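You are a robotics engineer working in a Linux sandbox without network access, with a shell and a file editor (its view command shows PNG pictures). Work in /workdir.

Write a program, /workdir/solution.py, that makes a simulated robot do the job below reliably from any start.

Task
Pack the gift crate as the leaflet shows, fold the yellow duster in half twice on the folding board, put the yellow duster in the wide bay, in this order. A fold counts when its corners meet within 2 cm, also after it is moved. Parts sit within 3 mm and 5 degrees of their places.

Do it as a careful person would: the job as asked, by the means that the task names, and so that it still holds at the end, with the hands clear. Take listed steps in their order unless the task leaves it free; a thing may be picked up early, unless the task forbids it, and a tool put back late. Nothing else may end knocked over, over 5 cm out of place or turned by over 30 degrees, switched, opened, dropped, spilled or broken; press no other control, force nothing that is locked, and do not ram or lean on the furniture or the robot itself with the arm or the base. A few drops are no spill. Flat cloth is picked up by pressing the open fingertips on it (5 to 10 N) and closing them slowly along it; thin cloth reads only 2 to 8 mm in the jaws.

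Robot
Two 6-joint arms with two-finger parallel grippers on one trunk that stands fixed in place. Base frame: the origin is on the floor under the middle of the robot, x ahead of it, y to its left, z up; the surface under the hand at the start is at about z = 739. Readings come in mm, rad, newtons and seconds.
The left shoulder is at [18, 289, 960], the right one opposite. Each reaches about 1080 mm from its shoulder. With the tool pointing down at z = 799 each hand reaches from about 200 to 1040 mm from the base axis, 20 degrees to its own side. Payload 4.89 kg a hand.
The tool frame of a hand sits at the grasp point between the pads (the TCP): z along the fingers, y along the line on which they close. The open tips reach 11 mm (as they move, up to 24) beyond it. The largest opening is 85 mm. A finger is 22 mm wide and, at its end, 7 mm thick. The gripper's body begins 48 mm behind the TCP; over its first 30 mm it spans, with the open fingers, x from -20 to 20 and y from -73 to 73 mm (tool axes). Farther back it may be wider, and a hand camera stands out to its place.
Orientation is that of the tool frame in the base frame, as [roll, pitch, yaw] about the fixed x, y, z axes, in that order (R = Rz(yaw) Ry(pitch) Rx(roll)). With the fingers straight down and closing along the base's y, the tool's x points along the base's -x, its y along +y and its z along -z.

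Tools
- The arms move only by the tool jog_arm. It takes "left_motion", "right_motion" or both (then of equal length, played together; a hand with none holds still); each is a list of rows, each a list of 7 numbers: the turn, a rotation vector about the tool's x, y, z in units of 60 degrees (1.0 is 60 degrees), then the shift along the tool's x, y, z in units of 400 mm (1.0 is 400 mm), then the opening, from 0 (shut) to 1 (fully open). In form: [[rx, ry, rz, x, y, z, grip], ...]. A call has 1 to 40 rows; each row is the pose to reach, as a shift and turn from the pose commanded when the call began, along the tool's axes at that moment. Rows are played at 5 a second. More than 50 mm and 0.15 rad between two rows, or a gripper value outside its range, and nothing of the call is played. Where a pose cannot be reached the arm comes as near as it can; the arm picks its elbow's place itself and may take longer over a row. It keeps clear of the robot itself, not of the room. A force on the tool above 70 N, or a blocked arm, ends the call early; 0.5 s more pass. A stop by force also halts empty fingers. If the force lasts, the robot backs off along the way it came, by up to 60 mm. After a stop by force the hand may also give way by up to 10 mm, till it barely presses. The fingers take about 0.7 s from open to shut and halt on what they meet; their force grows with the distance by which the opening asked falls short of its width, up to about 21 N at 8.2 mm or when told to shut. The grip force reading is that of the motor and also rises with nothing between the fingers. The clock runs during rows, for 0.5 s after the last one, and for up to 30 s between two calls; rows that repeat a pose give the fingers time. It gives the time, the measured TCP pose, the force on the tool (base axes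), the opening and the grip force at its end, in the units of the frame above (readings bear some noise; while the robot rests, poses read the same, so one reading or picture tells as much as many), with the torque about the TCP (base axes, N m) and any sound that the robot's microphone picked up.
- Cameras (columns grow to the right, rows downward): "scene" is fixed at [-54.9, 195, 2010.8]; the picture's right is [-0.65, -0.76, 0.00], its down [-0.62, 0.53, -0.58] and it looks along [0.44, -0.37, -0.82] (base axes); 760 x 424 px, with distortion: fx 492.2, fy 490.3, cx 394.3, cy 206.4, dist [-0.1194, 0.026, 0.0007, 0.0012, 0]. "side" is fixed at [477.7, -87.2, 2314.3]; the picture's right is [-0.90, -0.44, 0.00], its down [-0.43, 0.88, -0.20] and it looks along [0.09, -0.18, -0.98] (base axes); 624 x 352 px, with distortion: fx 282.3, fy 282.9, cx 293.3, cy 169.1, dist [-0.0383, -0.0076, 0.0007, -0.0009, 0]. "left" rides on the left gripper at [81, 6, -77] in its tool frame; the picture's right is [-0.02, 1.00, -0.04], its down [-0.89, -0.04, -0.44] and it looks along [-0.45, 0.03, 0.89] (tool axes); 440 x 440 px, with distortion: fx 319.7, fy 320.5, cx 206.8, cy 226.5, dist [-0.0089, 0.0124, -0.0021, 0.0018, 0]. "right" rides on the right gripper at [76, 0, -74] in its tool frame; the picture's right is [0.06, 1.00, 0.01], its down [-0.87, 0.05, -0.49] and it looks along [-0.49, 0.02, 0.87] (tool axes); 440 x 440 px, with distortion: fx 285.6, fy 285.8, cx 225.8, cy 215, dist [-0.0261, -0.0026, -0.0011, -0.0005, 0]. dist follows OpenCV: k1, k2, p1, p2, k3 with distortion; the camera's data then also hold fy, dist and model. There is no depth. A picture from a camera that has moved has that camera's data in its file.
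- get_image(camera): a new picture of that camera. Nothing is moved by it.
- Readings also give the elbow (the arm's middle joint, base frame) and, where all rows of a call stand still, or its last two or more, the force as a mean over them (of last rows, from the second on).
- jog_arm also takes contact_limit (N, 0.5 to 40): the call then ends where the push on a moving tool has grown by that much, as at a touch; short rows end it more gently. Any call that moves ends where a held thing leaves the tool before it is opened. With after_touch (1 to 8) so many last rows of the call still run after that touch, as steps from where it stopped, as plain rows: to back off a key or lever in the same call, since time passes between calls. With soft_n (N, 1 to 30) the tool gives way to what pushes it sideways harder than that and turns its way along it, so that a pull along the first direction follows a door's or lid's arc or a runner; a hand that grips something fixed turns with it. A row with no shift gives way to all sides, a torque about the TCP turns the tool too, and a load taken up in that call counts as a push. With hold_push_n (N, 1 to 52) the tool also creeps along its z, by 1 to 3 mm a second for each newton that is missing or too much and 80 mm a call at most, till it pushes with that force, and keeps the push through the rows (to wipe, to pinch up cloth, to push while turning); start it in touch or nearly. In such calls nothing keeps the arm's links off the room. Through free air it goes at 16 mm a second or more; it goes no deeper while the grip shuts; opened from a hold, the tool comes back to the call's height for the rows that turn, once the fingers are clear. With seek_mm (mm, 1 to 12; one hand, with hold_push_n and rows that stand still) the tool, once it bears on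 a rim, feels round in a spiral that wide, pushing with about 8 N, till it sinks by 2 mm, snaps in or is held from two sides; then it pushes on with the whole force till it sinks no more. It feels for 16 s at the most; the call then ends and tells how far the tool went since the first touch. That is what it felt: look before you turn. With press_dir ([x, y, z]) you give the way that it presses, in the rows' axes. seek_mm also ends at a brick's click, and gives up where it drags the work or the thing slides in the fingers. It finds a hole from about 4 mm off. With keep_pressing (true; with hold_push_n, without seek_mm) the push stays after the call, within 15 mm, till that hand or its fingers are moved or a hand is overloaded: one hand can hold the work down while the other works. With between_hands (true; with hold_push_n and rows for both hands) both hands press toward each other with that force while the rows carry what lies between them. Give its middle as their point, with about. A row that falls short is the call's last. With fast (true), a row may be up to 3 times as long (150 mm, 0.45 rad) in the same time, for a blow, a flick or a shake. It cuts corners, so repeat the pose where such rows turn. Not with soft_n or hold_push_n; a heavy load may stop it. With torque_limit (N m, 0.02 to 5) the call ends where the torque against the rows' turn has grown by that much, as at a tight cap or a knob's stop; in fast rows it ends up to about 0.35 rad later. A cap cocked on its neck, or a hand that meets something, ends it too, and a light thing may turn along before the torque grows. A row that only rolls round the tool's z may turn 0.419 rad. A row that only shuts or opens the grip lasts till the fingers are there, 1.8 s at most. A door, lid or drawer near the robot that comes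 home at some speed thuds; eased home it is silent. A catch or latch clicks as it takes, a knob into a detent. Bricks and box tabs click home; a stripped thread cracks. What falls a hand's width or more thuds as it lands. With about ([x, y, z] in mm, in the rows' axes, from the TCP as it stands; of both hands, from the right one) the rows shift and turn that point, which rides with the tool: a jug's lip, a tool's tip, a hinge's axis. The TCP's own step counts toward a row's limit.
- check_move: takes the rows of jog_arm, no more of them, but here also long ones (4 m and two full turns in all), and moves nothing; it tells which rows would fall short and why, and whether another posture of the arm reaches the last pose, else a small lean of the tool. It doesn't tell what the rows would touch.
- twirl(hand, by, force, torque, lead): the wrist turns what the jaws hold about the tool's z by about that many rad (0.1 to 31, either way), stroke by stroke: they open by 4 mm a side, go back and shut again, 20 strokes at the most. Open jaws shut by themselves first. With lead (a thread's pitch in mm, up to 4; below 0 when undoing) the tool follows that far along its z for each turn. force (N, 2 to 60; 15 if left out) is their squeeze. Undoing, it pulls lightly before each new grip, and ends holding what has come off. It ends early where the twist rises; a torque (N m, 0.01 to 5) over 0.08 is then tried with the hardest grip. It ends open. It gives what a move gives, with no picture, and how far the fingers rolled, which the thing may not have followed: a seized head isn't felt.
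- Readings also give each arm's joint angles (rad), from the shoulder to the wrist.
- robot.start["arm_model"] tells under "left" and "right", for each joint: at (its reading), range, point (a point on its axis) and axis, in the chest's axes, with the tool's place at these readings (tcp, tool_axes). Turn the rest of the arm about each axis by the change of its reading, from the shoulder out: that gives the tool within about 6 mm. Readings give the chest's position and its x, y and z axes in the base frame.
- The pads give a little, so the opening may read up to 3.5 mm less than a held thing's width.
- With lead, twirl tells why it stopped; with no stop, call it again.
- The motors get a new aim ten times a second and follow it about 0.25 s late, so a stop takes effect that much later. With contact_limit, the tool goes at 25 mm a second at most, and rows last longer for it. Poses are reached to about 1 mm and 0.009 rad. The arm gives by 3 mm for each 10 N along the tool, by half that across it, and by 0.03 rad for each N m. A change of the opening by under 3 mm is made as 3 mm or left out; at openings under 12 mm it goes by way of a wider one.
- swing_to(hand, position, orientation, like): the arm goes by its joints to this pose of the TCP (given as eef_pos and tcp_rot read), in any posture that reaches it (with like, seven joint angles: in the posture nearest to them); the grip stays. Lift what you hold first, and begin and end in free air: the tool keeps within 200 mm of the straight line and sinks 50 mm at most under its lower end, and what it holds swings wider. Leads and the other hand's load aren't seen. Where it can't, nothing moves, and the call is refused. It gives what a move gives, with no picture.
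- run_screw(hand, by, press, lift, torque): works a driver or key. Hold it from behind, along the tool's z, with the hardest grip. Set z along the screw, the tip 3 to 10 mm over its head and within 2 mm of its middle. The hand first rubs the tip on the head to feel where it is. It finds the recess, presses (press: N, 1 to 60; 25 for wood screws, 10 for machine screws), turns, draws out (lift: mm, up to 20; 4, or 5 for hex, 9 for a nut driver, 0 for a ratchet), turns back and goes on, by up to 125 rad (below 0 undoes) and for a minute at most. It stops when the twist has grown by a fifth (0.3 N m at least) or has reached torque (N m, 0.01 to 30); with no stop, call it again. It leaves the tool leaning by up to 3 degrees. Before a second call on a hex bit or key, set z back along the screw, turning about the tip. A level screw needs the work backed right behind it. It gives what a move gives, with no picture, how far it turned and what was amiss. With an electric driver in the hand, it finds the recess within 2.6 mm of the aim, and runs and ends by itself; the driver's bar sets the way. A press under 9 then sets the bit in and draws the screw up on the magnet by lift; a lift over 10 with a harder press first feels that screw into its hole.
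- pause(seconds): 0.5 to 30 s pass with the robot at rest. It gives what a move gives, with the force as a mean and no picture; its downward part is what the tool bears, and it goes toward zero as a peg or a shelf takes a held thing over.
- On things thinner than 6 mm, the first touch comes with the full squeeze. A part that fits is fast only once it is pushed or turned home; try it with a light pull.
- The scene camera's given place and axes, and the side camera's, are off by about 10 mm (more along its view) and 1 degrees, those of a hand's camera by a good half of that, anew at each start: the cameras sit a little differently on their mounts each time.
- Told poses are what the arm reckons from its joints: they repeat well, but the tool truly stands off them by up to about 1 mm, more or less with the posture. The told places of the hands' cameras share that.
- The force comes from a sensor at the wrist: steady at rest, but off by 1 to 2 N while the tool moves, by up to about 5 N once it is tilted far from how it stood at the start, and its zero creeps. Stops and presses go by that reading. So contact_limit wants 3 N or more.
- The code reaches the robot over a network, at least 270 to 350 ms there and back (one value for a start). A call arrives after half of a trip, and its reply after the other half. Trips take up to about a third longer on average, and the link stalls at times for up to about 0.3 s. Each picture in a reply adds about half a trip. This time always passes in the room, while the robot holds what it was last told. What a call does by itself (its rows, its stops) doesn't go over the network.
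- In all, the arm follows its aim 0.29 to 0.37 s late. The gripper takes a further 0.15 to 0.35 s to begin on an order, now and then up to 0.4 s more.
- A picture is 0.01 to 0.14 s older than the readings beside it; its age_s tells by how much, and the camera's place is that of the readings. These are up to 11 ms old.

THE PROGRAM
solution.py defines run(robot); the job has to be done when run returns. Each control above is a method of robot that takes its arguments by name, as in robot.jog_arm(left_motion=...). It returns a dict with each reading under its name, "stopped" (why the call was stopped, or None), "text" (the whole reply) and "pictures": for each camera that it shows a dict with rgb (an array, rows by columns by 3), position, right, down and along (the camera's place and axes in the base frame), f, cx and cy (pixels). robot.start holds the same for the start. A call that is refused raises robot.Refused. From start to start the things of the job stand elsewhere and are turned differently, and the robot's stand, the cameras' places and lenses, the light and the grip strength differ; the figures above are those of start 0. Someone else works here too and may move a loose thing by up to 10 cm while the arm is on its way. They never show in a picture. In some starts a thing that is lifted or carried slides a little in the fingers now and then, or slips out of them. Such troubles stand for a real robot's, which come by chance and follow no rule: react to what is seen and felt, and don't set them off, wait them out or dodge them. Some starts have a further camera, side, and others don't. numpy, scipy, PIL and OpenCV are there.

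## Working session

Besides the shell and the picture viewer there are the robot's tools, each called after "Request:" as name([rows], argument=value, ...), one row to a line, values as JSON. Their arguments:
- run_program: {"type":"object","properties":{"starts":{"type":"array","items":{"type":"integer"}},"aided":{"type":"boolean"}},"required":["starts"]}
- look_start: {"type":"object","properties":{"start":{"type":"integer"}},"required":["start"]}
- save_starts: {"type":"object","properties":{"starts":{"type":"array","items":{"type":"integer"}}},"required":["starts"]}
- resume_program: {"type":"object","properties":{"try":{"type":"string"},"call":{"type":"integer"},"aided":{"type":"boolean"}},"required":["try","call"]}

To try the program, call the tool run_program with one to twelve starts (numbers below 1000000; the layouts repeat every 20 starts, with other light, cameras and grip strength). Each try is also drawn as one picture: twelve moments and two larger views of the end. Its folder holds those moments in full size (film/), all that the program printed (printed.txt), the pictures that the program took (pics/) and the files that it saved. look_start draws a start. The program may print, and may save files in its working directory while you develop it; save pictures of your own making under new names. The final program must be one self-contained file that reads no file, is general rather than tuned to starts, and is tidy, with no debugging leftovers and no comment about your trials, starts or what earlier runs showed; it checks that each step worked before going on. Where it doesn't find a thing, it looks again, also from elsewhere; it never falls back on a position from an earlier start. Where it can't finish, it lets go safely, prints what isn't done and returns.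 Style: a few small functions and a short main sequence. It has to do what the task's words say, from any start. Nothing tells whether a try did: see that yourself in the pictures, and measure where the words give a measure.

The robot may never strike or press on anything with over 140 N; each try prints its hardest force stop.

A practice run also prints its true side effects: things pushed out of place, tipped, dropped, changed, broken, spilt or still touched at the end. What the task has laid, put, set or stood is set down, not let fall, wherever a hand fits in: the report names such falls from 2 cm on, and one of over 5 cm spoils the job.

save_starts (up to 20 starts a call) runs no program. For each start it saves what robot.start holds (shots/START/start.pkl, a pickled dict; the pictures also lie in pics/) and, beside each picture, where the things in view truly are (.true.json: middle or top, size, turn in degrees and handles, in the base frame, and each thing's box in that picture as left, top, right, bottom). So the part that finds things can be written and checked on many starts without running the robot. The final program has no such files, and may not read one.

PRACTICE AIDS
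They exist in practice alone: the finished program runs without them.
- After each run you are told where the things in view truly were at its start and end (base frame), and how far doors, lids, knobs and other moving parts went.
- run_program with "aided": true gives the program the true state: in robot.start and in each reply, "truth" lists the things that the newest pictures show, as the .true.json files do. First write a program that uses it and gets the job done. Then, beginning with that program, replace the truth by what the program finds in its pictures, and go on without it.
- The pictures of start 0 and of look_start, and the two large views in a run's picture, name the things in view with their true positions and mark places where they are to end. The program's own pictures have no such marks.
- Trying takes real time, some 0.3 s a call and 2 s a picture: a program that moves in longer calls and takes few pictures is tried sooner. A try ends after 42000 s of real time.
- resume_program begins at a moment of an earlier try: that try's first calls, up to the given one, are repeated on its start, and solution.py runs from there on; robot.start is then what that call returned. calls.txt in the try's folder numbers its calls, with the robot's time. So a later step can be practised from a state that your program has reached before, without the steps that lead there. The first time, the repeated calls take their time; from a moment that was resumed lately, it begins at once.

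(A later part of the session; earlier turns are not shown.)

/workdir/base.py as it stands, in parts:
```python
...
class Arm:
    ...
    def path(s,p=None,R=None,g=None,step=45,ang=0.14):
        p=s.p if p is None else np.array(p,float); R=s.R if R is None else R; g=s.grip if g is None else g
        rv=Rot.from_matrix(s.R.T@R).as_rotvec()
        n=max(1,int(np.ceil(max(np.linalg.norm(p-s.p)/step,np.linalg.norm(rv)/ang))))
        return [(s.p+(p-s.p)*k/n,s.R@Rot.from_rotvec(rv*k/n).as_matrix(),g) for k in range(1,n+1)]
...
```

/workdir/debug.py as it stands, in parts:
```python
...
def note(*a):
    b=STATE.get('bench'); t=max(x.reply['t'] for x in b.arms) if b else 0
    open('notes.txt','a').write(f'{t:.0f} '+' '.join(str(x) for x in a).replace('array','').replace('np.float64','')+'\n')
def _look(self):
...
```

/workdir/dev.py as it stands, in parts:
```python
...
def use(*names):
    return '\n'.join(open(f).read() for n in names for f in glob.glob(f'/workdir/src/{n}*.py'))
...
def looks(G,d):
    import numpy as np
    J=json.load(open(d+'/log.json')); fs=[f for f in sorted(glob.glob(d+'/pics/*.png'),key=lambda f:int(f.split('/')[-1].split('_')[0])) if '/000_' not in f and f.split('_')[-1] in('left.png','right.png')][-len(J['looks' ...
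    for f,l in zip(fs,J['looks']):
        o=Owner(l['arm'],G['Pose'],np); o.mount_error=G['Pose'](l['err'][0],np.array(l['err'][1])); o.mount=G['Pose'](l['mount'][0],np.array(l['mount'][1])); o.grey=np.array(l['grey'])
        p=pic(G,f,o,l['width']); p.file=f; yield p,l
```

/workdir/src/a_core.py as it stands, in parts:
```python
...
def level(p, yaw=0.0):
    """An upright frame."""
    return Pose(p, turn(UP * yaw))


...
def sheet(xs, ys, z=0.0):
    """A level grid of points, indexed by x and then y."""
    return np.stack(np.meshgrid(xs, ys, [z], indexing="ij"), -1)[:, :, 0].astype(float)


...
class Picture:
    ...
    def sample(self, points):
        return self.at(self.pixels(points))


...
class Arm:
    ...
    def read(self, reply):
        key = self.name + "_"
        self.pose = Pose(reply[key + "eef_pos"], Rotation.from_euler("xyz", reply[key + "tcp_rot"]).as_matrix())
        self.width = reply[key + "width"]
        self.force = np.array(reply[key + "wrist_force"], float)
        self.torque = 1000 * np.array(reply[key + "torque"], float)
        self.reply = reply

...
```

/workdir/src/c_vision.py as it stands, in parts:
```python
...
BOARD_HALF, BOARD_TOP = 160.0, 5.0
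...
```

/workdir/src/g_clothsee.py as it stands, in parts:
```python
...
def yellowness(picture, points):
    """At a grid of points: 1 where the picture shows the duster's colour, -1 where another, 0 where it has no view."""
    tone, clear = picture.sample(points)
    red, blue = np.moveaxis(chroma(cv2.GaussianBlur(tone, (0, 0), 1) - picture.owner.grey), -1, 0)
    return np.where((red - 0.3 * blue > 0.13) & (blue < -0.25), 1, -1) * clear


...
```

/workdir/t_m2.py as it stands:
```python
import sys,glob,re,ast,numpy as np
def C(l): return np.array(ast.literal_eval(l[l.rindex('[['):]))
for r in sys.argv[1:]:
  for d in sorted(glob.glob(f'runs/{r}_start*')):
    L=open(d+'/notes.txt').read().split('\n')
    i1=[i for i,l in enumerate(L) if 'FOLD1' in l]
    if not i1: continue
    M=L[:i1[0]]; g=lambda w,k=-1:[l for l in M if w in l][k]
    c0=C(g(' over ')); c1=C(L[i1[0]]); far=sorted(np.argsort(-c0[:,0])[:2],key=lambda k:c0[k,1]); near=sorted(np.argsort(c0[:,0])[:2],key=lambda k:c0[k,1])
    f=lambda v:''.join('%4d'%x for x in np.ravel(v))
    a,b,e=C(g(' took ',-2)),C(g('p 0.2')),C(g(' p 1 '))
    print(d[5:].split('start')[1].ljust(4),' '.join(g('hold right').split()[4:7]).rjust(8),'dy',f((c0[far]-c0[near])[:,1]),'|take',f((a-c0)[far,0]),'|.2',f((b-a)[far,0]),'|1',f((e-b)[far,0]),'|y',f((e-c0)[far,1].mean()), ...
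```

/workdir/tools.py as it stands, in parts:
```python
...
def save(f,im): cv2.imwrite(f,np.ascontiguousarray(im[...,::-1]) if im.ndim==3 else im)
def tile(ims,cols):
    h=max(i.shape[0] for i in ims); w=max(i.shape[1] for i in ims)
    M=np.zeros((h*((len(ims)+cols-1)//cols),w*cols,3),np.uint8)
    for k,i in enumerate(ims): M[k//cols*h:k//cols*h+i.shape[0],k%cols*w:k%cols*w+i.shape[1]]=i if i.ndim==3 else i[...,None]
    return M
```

View /workdir/v/a.png

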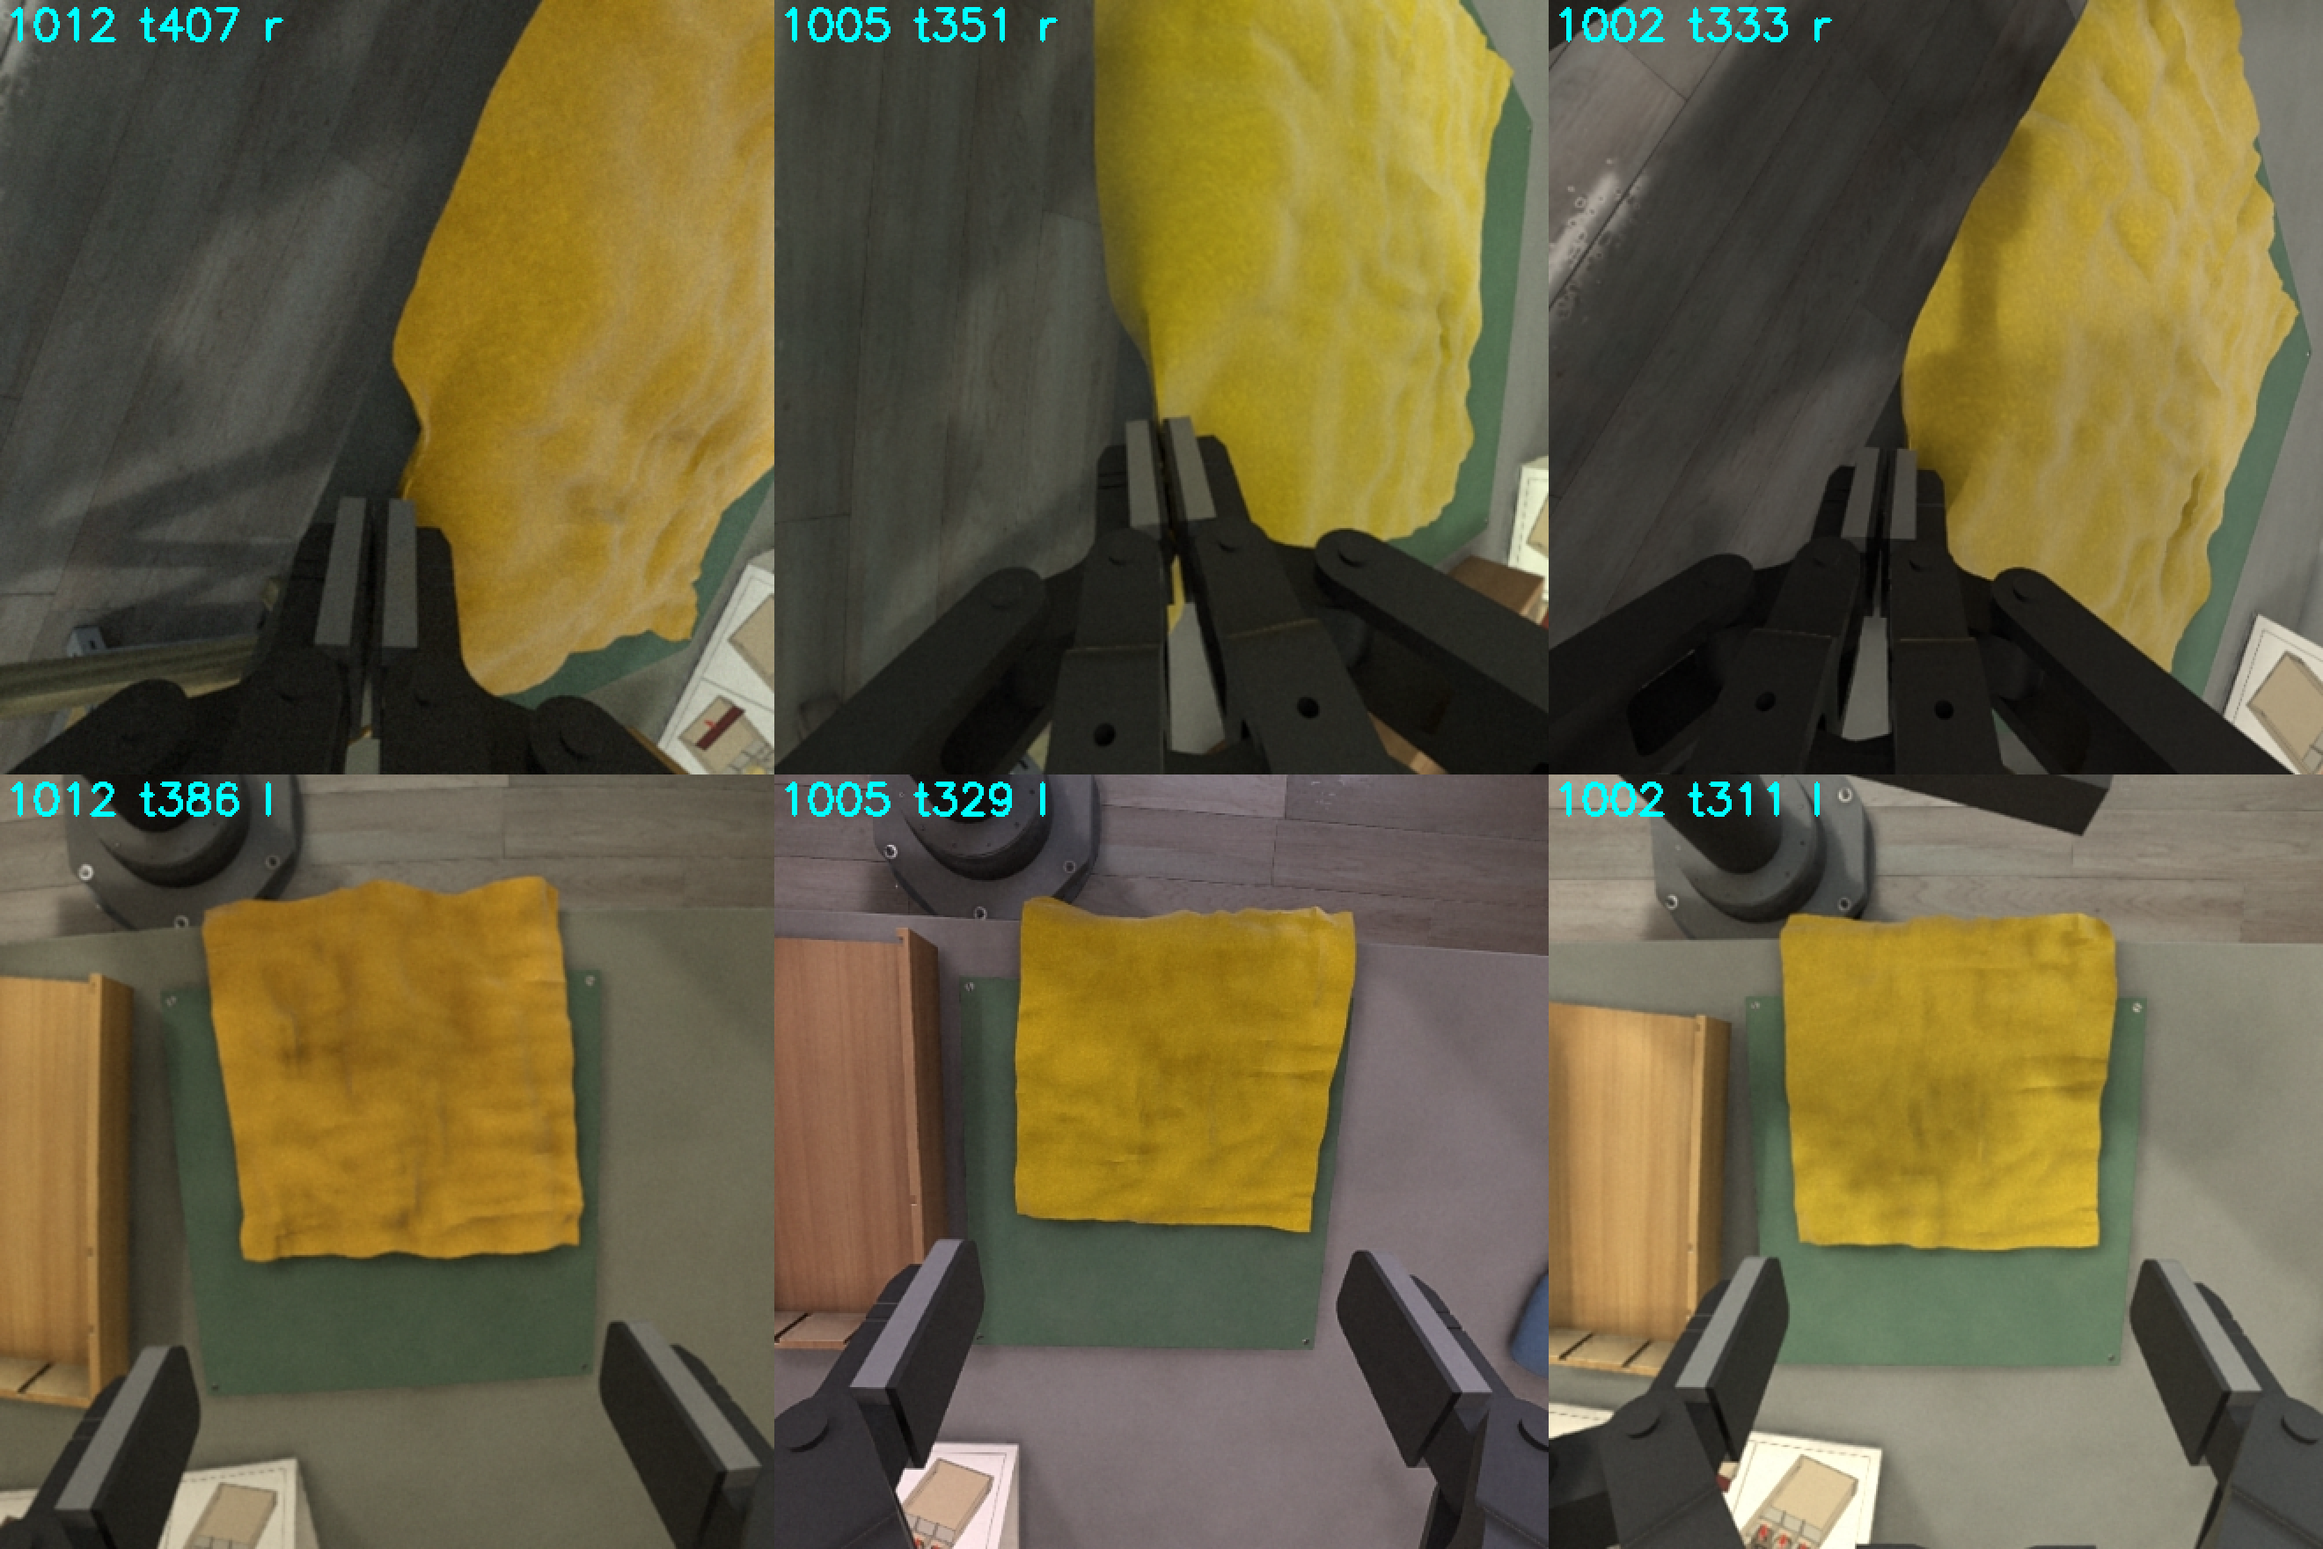

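```bash
cd /workdir && cat > t_y.py <<'E'
import sys,glob,re,ast,numpy as np,os,time
def C(l): return np.array(ast.literal_eval(l[l.rindex('[['):]))
for r in sys.argv[1:]:
  out=[]
  for d in sorted(glob.glob(f'runs/{r}_start*')):
    if not os.path.exists(d+'/notes.txt'): continue
    last=None; s=''
    for l in open(d+'/notes.txt'):
        if ' hold ' in l: arm=l.split()[2][0]
        if 'FOLD1' in l: s+='/'
        if 'FOLD2' in l: break
        if l.rstrip().endswith(']]'):
            try: c=C(l)
            except: continue
            if ' took ' in l and last is not None:
                far=np.argsort(-last[:,0])[:2]; s+=arm+'%d'%np.linalg.norm((c-last)[far,:2],axis=1).max()
            last=c
    if s: out.append(d.split('start')[1]+':'+s)
  if out: print(r,time.strftime('%d %H:%M',time.gmtime(os.path.getmtime(d+'/calls.txt'))),'full' if 'PACKED' in open(d+'/notes.txt').read() else 'cloth',' '.join(out))
E
python3 t_y.py $(seq -w 064 090)
```

```text
066 01 00:00 full 10:r88l8/r88 12:r53l3/l83 13:r48l3/l87 14:r50l2/l78 15:r57l6/r90 16:r64l21/r96 17:r57l12/r96 18:r60l5/r91 19:r69l3/r88 2:r79 63:r62 9:r62l6/r84
067 01 00:00 cloth 10:r38 14:r62l15/l80 15:r59l14/r94 16:r63l1/r88 17:r54l7/r86 18:r68l4/r83 19:r70l3/r89 2:r65 63:r83
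068 01 00:00 cloth 10:r47l0/r89 14:r51l2/l81 15:r57l2/r83 16:r66l1/r93 17:r54l2/r83 18:r57r0r0 19:r66r0l0/r90 2:r67l10/ 63:r70l0/r80 8:r58l1/r85
069 01 00:00 cloth 10:r1l1/r2 16:r0r0r7l0/r1 17:r1r0l1r0r0r1l0 18:r0r0r0r0r0 19:r2l0/r8 2:r0r0r0r0 25:r3l5/l0 29:r1r0r5l11/l1 32:r0r1r7l1r0r0 33:r0l1/l1 63:r2l0r0r0r0r1 8:r1r16l2/l0
070 01 00:00 cloth 10:r2l0/r5 16:r0l13/r0 17:r0l6/r1 18:r8l0/r0 19:r1l1/r4 2:r8l8/l0 25:r0r20l13/l0 29:r1l8/l1 32:r0r0r0r0r0 33:r0l5/l6 63:r0l1/r1 8:r1l1/l5
071 01 00:00 cloth 10:r1l1/l1 18:r0r1r6l8r1l0/r0 2:r1l3/l0 24:r18l1r9l1/r0 25:r9l0/l0 29:r0l2/l0 32:r3l1r5l7/l0 33:r0r0r0l3r1l1/l1 63:r1l1/l0 8:r10l4/l1
072 01 00:00 full 34:r0l0/l0 35:r0l0/r4 36:r0l1/r1 39:r1l0/l2 41:r0l3/r1 44:r1l0r3l0/r5 45:r6l0/l1 49:r0l0/l0 50:r9l1/l0 62:r4l4/l1 73:r0r1l1/l0 83:r0l1/r2
073 01 00:00 cloth 103:r1l1/r5 51:r1l6/r7 52:r1l2/l0 54:r0r1l0/l0 56:r2l14r0l1/r0 58:r0l10/r1 64:r1l3/r6 65:r6r8l1r5l1/l3 68:r3l1/l0 69:r1r0l0/l2 70:r11l0/l1 82:r1l5/l0
076 01 00:00 full 120:r0l0/l0 122:r18r0r4l0/l0 123:r0l0/r0 124:r1l1/r11 125:r8l2/l3 128:r0 130:r0l0/l0 131:r1l2/r0 132:r1r1l2/l0 133:r3l1/l1 138:r10l6/r0
077 01 00:00 full 140:r1l1/l1 141:r1l0/r0 142:r2r0l0/l0l0 143:r1l0/ 144:r2l0/r8 145:r0l0/l0 146:r1l1/r1 147:r1l2/r1 148:r14l3/l1 149:r1l0/l3 150:r1l1/l2 151:r0l1/r0
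078 01 00:00 cloth 152:r0l0/l0 153:r1l0/l0 154:r0l11/l0 155:r0l1/r4 157:r0r0l0/r1 158:r0l1/r2 159:r0l0/l0
079 01 00:00 full 141:r1l1/r1 143:r0l1/r1 147:r1l1/r1 149:r1l0/l2 156:r5l0/r1 160:r0l0/l0 162:r5r0r1r1r0 164:r13r1l1/r0 165:r4l2/l1 166:r1l2/r5 168:r1l0/l0 170:r0l0/l0
081 01 00:00 full 149:r1l2/l0 162:r1l0/l0 172:r0r0l0/l2 173:r0l0/l0 174:r0l0/l7 175:r0l0/r3 176:r0l2/r0 177:r0l1/r0 178:r0l1/r5 179:r0l0/l0 188:r0l0/l5
083 01 00:00 full 149:r1l2/l1 171:r0l1/r0 176:r0l0/r1 180:r0l0/l0 181:r1l0/r10 182:r0l0/l0 183:r0r3l0/r2 184:r0l1/r1 185:r3l0/l0 186:r0l1/r7 187:r0l0/r0 189:r0l1/l0
090 01 00:00 cloth 1001:r1l3/r0 1002:r14l0/l7 1003:r0r1l1/r7 1004:r1l11/r2 1005:r15l1/l0 1008:r0r6l1/l1 1009:r1l0r0l0r0l0r0l0/l0 1010:r0l0/l0 1012:r18l5/l0 1016:r0l10/r2 1018:r0l0/r0 1029:r0l0/l0
```

```bash
cd /workdir; python3 t_m2.py 072 073 076 077 078 2>&1 | awk -F'|' '{split($2,a," "); split($3,b," "); split($5,c," "); split($6,e," "); m=0; for(i=2;i<=5;i++){v=e[i]<0?-e[i]:e[i]; if(v>m)m=v}; if (a[2]<-5||a[3]<-5||b[2]<-5||b[3]<-5||c[2]>4||c[2]<-4||m>14) print}'
```

```text
41    30 0 56 dy  -15 -16 |take    0   0 |.2    0 -14 |1   12  -1 |y    9 |E  -15  -6   1  -5
50     0 0 48 dy    3   4 |take   -7  -2 |.2    0   0 |1   12   0 |y   -3 |E    8   8  16   3
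58   45 15 48 dy  -12 -12 |take    0   0 |.2    0  -7 |1    3   0 |y    4 |E   -6  -2   4   2
65   30 30 40 dy  -10 -15 |take   -5  -2 |.2    0   1 |1    5   1 |y   -2 |E   11  11   6  15
69   45 30 56 dy   -9  -8 |take    0   0 |.2    0   0 |1   11   1 |y    0 |E    1  -3  12  16
70     0 0 48 dy   -4  -9 |take   -8  -2 |.2    0   0 |1    0   2 |y   -6 |E   16  -3  12  11
122  45 30 40 dy  -15 -18 |take   -3  -1 |.2    1   0 |1   19  -5 |y   -7 |E    6  10   6   7
124   15 0 40 dy   -3  -7 |take    0   0 |.2    0   1 |1    0   9 |y    0 |E   15   6   5   4
125  30 15 40 dy  -15 -15 |take   -7  -8 |.2    1  -1 |1   18  -3 |y   -4 |E  -21   1  -1  -2
138  45 15 48 dy    0  -6 |take   -8  -7 |.2    0  -5 |1   18  -1 |y   -4 |E   -6  -4   8   4
147  30 15 56 dy  -11  -9 |take    1   0 |.2    1 -13 |1   19  -3 |y    8 |E  -17  -2  -4  -6
148  30 30 40 dy   17   8 |take  -14 -13 |.2    1  -2 |1    1   3 |y   -3 |E   11  -5  -3  -7
149  45 30 56 dy  -22 -18 |take    1   0 |.2    1   0 |1   26  -4 |y   -2 |E  -15  -5   1   6
153   30 0 48 dy  -15  -8 |take    1   0 |.2    2   6 |1    8  -1 |y   -7 |E   -6  -5   6   3
155  45 30 48 dy  -14  -9 |take    0   0 |.2    2   7 |1   12  -2 |y  -10 |E   -9   3   1  -1
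157  30 15 48 dy    8   5 |take    0   0 |.2    7   1 |1    1   6 |y   12 |E    4  -8  -7  -3
```

```bash
cd /workdir && cat > t_sq.py <<'E'
import sys,glob,re,ast,numpy as np
def C(l): return np.array(ast.literal_eval(l[l.rindex('[['):]))
R=[]
for r in sys.argv[1:]:
  for d in sorted(glob.glob(f'runs/{r}_start*')):
    L=open(d+'/notes.txt').read().split('\n')
    i1=[i for i,l in enumerate(L) if 'FOLD1' in l]
    if not i1: continue
    M=L[:i1[0]]; g=lambda w,k=-1:[l for l in M if w in l][k]
    c0=C(g(' over ')); c1=C(L[i1[0]]); cr=C(g('ROUND')); far=sorted(np.argsort(-c0[:,0])[:2],key=lambda k:c0[k,1]); near=sorted(np.argsort(c0[:,0])[:2],key=lambda k:c0[k,1])
    yank=np.linalg.norm((C(g(' took '))-c0)[far,:2],axis=1).max()
    f=lambda c:((c[far]-c[near])[:,1].mean(), c[far[0],0]-c[far[1],0])
    iF=max(i for i,l in enumerate(M) if 'FLAT' in l); n=sum(' over ' in l for l in M[iF:])
    end=[l for l in L if ' END ' in l]; e=max(ast.literal_eval(end[0][end[0].index('['):end[0].index(']')+1])) if end else 99
    R.append([int(r),int(d.split('start')[1]),*f(cr),*f(c0),yank,n,np.linalg.norm((c1[near]-c1[far])[:,:2],axis=1).max(),e,*(c1[near]-c1[far])[:,:2].T.ravel()])
R=np.array(R); np.set_printoptions(precision=1,suppress=True,linewidth=200)
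print('round dy,slope | over dy,slope',R[:,2:6].mean(0),R[:,2:6].std(0)); print(np.corrcoef(R[:,2:6].T))
for name,m in (('yank',R[:,6]>=7),('small yank',(R[:,6]<7)&(R[:,6]>3.5)),('dy<-12',(R[:,6]<7)&(R[:,4]<-12)),('-12..-6',(R[:,6]<7)&(R[:,4]>=-12)&(R[:,4]<-6)),('-6..6',(R[:,6]<7)&(abs(R[:,4])<=6)),('>6',(R[:,6]<7)&(R[:,4]>6)),('2 offers',R[:,7]>1)):
    print(name,m.sum(),'E1',np.sort(R[m,8]).round().astype(int),'END',np.sort(R[m,9]).astype(int),'mean',R[m,10:].mean(0))
E
python3 t_sq.py 077 078 079 081 083 090
```

```text
Traceback (most recent call last):
  File "/workdir/t_sq.py", line 14, in <module>
    end=[l for l in L if ' END ' in l]; e=max(ast.literal_eval(end[0][end[0].index('['):end[0].index(']')+1])) if end else 99
                                                                      ~~~~~~~~~~~~^^^^^
ValueError: substring not found
```

```bash
cd /workdir && sed -i "s/if ' END ' in l\]/if ' END [' in l]/" t_sq.py && python3 t_sq.py 077 078 079 081 083 090
```

```text
round dy,slope | over dy,slope [ 9.9 11.1 -3.9 -3. ] [23.7 23.8  9.1  7.1]
[[ 1.   0.9  0.1 -0.1]
 [ 0.9  1.  -0.1  0. ]
 [ 0.1 -0.1  1.   0.6]
 [-0.1  0.   0.6  1. ]]
yank 7 E1 [ 9 11 13 16 16 18 38] END [ 9 22 27 33 35 99 99] mean [8.4 2.  1.3 0. ]
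small yank 6 E1 [ 4  8 10 11 12 19] END [ 7  7  8 14 15 39] mean [ 2.8 -1.3 -2.2 -5. ]
dy<-12 10 E1 [ 2  3  4  5  5  5 11 12 15 22] END [ 5  6  7  8  9 11 12 13 21 99] mean [-4.4  4.3 -0.4  0.4]
-12..-6 15 E1 [ 1  2  4  4  4  5  6  8  8  9  9 11 11 12 17] END [ 4  5  6  7  7  9 15 21 23 35 99 99 99 99 99] mean [-3.7 -0.6  0.5  0.7]
-6..6 27 E1 [ 2  4  4  4  5  5  5  6  6  7  8  8  8  8  9  9  9 10 11 11 11 12 12 13 19 19 27] END [ 4  7  7  8  8  9  9  9  9 10 11 11 11 11 13 14 14 15 17 17 18 21 39 41 99 99 99] mean [ 0.   0.4 -0.4 -1.9]
>6 6 E1 [ 3  4  9  9 11 18] END [14 15 15 33 99 99] mean [ 5.3 -5.3 -2.2 -1.2]
2 offers 22 E1 [ 1  3  4  4  4  4  5  5  5  5  6  7  9  9  9 10 11 11 13 18 19 38] END [ 4  5  5  6  7  7  8  9 10 11 11 11 13 14 15 17 35 99 99 99 99 99] mean [ 2.   1.8 -1.8 -2.3]
```

```bash
cd /workdir && cat > t_w2.py <<'E'
import sys,glob,re,ast,numpy as np
def C(l): return np.array(ast.literal_eval(l[l.rindex('[['):]))
R=[]
for r in sys.argv[1:]:
  for d in sorted(glob.glob(f'runs/{r}_start*')):
    L=open(d+'/notes.txt').read().split('\n')
    i1=[i for i,l in enumerate(L) if 'FOLD1' in l]
    if not i1: continue
    M=L[i1[0]:]; it=[i for i,l in enumerate(M) if ' took ' in l]
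    if not it: continue
    i=it[0]; w=float(M[i].split()[2]); o=[l for l in M[:i] if ' over ' in l][-1]; c0=C(o); near=np.argsort(c0[:,0])[:2]
    p=[l for l in M[i:i+12] if ' p 0.53' in l]; q=[l for l in M[i:i+22] if ' p 1.05' in l]
    gap=lambda l:int(np.linalg.norm(np.subtract(*C(l)[near])))
    far=np.argsort(-c0[:,0])[:2]; yank=np.linalg.norm((C(M[i])-c0)[far,:2],axis=1).max()
    e=max(ast.literal_eval('['+q[0].split('[')[2])) if q else -1
    R.append((w,f"{d.split('start')[1]}:{w}/{p[0].split()[3][1:-1] if p else ''} o{o.split()[2][1:-2]} y{yank:.0f} g{gap(o)}>{gap(p[0]) if p else ''} E{e}"))
print(' | '.join(s for w,s in sorted(R)))
E
python3 t_w2.py 077 078 079 081 083 090
```

```text
142:0.0/ o18 y0 g13> E-1 | 1002:1.6/1.6 o11 y7 g16>170 E191 | 145:1.9/ o14 y0 g3> E11 | 153:1.9/ o23 y0 g6> E-1 | 168:1.9/1.9 o25 y0 g7>10 E22 | 176:1.9/1.7 o20 y1 g49>165 E159 | 176:1.9/1.9 o11 y0 g4>33 E13 | 177:1.9/1.7 o14 y0 g9>26 E10 | 179:1.9/1.9 o19 y0 g5>6 E8 | 181:1.9/1.9 o12 y11 g5>5 E11 | 183:1.9/1.9 o17 y2 g10>8 E7 | 187:1.9/1.9 o21 y0 g3>4 E5 | 189:1.9/1.9 o20 y0 g9>6 E10 | 1003:2.0/2.0 o16 y7 g16>15 E15 | 1004:2.0/2.0 o17 y2 g15>14 E24 | 1008:2.0/2.0 o15 y1 g7>3 E4 | 1010:2.0/2.0 o16 y0 g3>4 E9 | 1012:2.0/2.0 o18 y0 g8>8 E30 | 1029:2.0/2.0 o18 y0 g9>23 E16 | 140:2.0/ o21 y1 g3> E10 | 141:2.0/ o18 y0 g12> E15 | 141:2.0/2.0 o23 y1 g12>11 E14 | 143:2.0/2.0 o22 y1 g4>7 E9 | 146:2.0/ o21 y1 g20> E21 | 147:2.0/2.0 o22 y1 g4>7 E7 | 149:2.0/2.0 o23 y2 g17>24 E19 | 150:2.0/ o15 y2 g13> E15 | 152:2.0/ o16 y0 g4> E-1 | 154:2.0/ o11 y0 g5> E-1 | 157:2.0/ o12 y1 g9> E-1 | 158:2.0/ o18 y2 g8> E-1 | 159:2.0/ o18 y0 g5> E-1 | 162:2.0/2.0 o16 y0 g9>8 E9 | 165:2.0/2.0 o15 y1 g14>12 E7 | 166:2.0/2.0 o16 y6 g7>9 E11 | 170:2.0/2.0 o20 y0 g2>8 E11 | 172:2.0/2.0 o18 y2 g3>7 E11 | 174:2.0/2.0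 o15 y8 g7>3 E7 | 175:2.0/2.0 o15 y3 g3>3 E13 | 178:2.0/2.0 o14 y5 g7>41 E12 | 182:2.0/2.0 o7 y0 g2>1 E8 | 184:2.0/2.0 o16 y1 g5>29 E10 | 186:2.0/2.0 o17 y8 g5>6 E13 | 188:2.0/2.0 o17 y5 g14>11 E11 | 1005:2.1/2.1 o18 y0 g39>40 E34 | 1018:2.1/2.1 o20 y0 g9>19 E10 | 144:2.1/ o19 y9 g7> E16 | 151:2.1/ o17 y0 g4> E18 | 155:2.1/ o19 y4 g2> E-1 | 160:2.1/2.1 o15 y0 g7>4 E9 | 171:2.1/2.1 o10 y0 g3>3 E9 | 173:2.1/2.1 o17 y0 g4>5 E10 | 180:2.1/2.1 o15 y0 g7>6 E12 | 156:2.2/1.9 o19 y1 g4>7 E7 | 1001:2.3/2.1 o17 y0 g21>21 E21 | 147:2.3/ o17 y1 g3> E20 | 164:2.3/2.0 o19 y0 g16>13 E11 | 148:2.4/ o15 y1 g25> E18 | 149:2.4/ o20 y3 g11> E20 | 149:2.4/2.0 o19 y0 g11>13 E25 | 149:2.4/2.0 o20 y1 g14>12 E31 | 185:2.4/2.0 o17 y0 g20>13 E14 | 1009:2.5/2.2 o14 y0 g16>14 E9 | 1016:2.6/1.9 o21 y2 g10>11 E13
```

```bash
cd /workdir && sed -n 40,62p dev.py | cut -c1-260; cat > t_j.py <<'E'
from dev import *
exec(use('a_','b_','c_','d_','g_'))
def jolt(table,before,after):
    points=table(sheet(np.arange(-120,110),np.arange(-160,220),BOARD_TOP+3))
    a,b=(yellowness(p,points) for p in (before,after))
    both=a*abs(b)
    outline=sum((np.abs(np.diff(both,axis=k))==2).sum() for k in (0,1))
    return round((a*b<0).sum()/max(outline,100),1),outline
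for r in sys.argv[1:]:
  for d in sorted(glob.glob(f'runs/{r}_start*')):
    L=list(looks(globals(),d)); t=L[0][1]['table']; T=level(t[:3],t[3])
    print(d,[jolt(T,a[0],b[0]) for a,b in zip(L,L[1:])][-7:])
E
python3 t_j.py 091 094 095 | sed 's/np.float64//g; s/np.int64//g'
```

```text
        for q in c.corners: cv2.circle(im,f(q),6,(0,0,255),2)
    for k,q in enumerate(marks): cv2.circle(im,f(q),3,(255,0,0),-1); cv2.putText(im,str(k),(f(q)[0]+5,f(q)[1]),0,.5,(255,0,0))
    cv2.putText(im,txt,(2,16),0,.6,(255,255,255),2)
    return im
def looks(G,d):
    import numpy as np
    J=json.load(open(d+'/log.json')); fs=[f for f in sorted(glob.glob(d+'/pics/*.png'),key=lambda f:int(f.split('/')[-1].split('_')[0])) if '/000_' not in f and f.split('_')[-1] in('left.png','right.png')][-len(J['looks']):]
    for f,l in zip(fs,J['looks']):
        o=Owner(l['arm'],G['Pose'],np); o.mount_error=G['Pose'](l['err'][0],np.array(l['err'][1])); o.mount=G['Pose'](l['mount'][0],np.array(l['mount'][1])); o.grey=np.array(l['grey'])
        p=pic(G,f,o,l['width']); p.file=f; yield p,l
runs/091_start1012 [((0.8), (600)), ((0.9), (675)), ((0.6), (687)), ((1.1), (833)), ((0.7), (932)), ((0.8), (643)), ((9.5), (508))]
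runs/094_start1012 [((1.4), (780)), ((1.2), (838)), ((0.8), (657)), ((0.7), (686)), ((1.7), (647)), ((7.7), (554))]
runs/095_start1012 [((1.5), (1152)), ((1.9), (1049)), ((6.7), (1323))]
```

```bash
cd /workdir && cat > t_j2.py <<'E'
from dev import *
exec(use('a_','b_','c_','d_','g_'))
L=list(looks(globals(),'runs/095_start1012')); t=L[0][1]['table']; T=level(t[:3],t[3])
pts=T(sheet(np.arange(-120,110),np.arange(-160,220),BOARD_TOP+3)); ims=[]
for p,l in L[1:]:
    tone,cl=p.sample(pts); ims.append(np.uint8(np.clip(np.exp(tone)-12,0,255)*cl[...,None]))
for p,l in L[1:]:
    ims.append(np.uint8(np.dstack([yellowness(p,pts)*127+127]*3)))
save('v/a.png',tile(ims,3))
E
python3 t_j2.py; grep -n -A6 "^def chroma" src/c_vision.py
```

```text
5:def chroma(tone):
6-    """Red and blue against green."""
7-    return tone[..., ::2] - tone[..., 1:2]
8-
9-
10-def pieces(corners, length=12.0, closed=False):
11-    """A polyline as short segments."""
```

View /workdir/v/a.png

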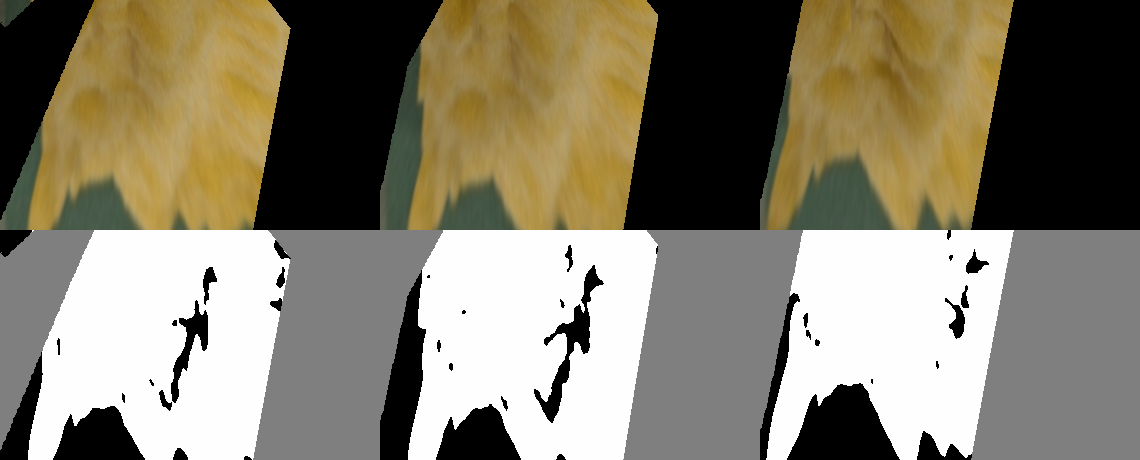

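```bash
cd /workdir && cat > t_j.py <<'E'
from dev import *
exec(use('a_','b_','c_','d_','g_'))
def jolt(table,*pictures):
    points=table(sheet(np.arange(-150,40),np.arange(-160,200),BOARD_TOP+3))
    shades=[np.uint8(np.exp(p.sample(points)[0][...,0])-12) for p in pictures]
    seen=np.minimum(*(yellowness(p,points) for p in pictures))>0
    flow=cv2.DISOpticalFlow_create(cv2.DISOPTICAL_FLOW_PRESET_MEDIUM).calc(*shades,None)
    return np.median(flow[seen],0).round(1).astype(float).round(1).tolist()
for r in sys.argv[1:]:
  for d in sorted(glob.glob(f'runs/{r}_start*')):
    L=[x for x in looks(globals(),d) if x[1]['arm']=='right']; t=L[0][1]['table']; T=level(t[:3],t[3])
    print(d,[jolt(T,a[0],b[0]) for a,b in zip(L,L[1:])][-9:])
E
python3 t_j.py 091 094 095 084 085 086 087 088 089
```

```text
runs/091_start1012 [[0.3, -0.2], [-0.3, -1.0], [0.2, 0.9], [0.6, 1.2], [0.0, 0.7], [0.5, 1.6], [0.1, 0.9], [-0.0, 1.0], [-6.2, -16.9]]
runs/094_start1012 [[0.8, 2.4], [0.6, 2.6], [0.3, 1.1], [-0.4, 0.9], [-2.6, -7.1], [-5.0, -9.2]]
runs/095_start1012 [[1.0, 3.1], [1.1, 3.7], [-3.7, -14.2]]
runs/084_start189 []
runs/085_start141 []
runs/086_start189 []
runs/087_start189 []
runs/088_start189 [[0.2, 0.9], [-0.2, -0.0], [0.0, 0.2], [-12.7, -8.0]]
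runs/089_start189 [[-0.1, 0.6], [0.1, 0.0], [0.1, 0.1], [-0.3, 2.0]]
```

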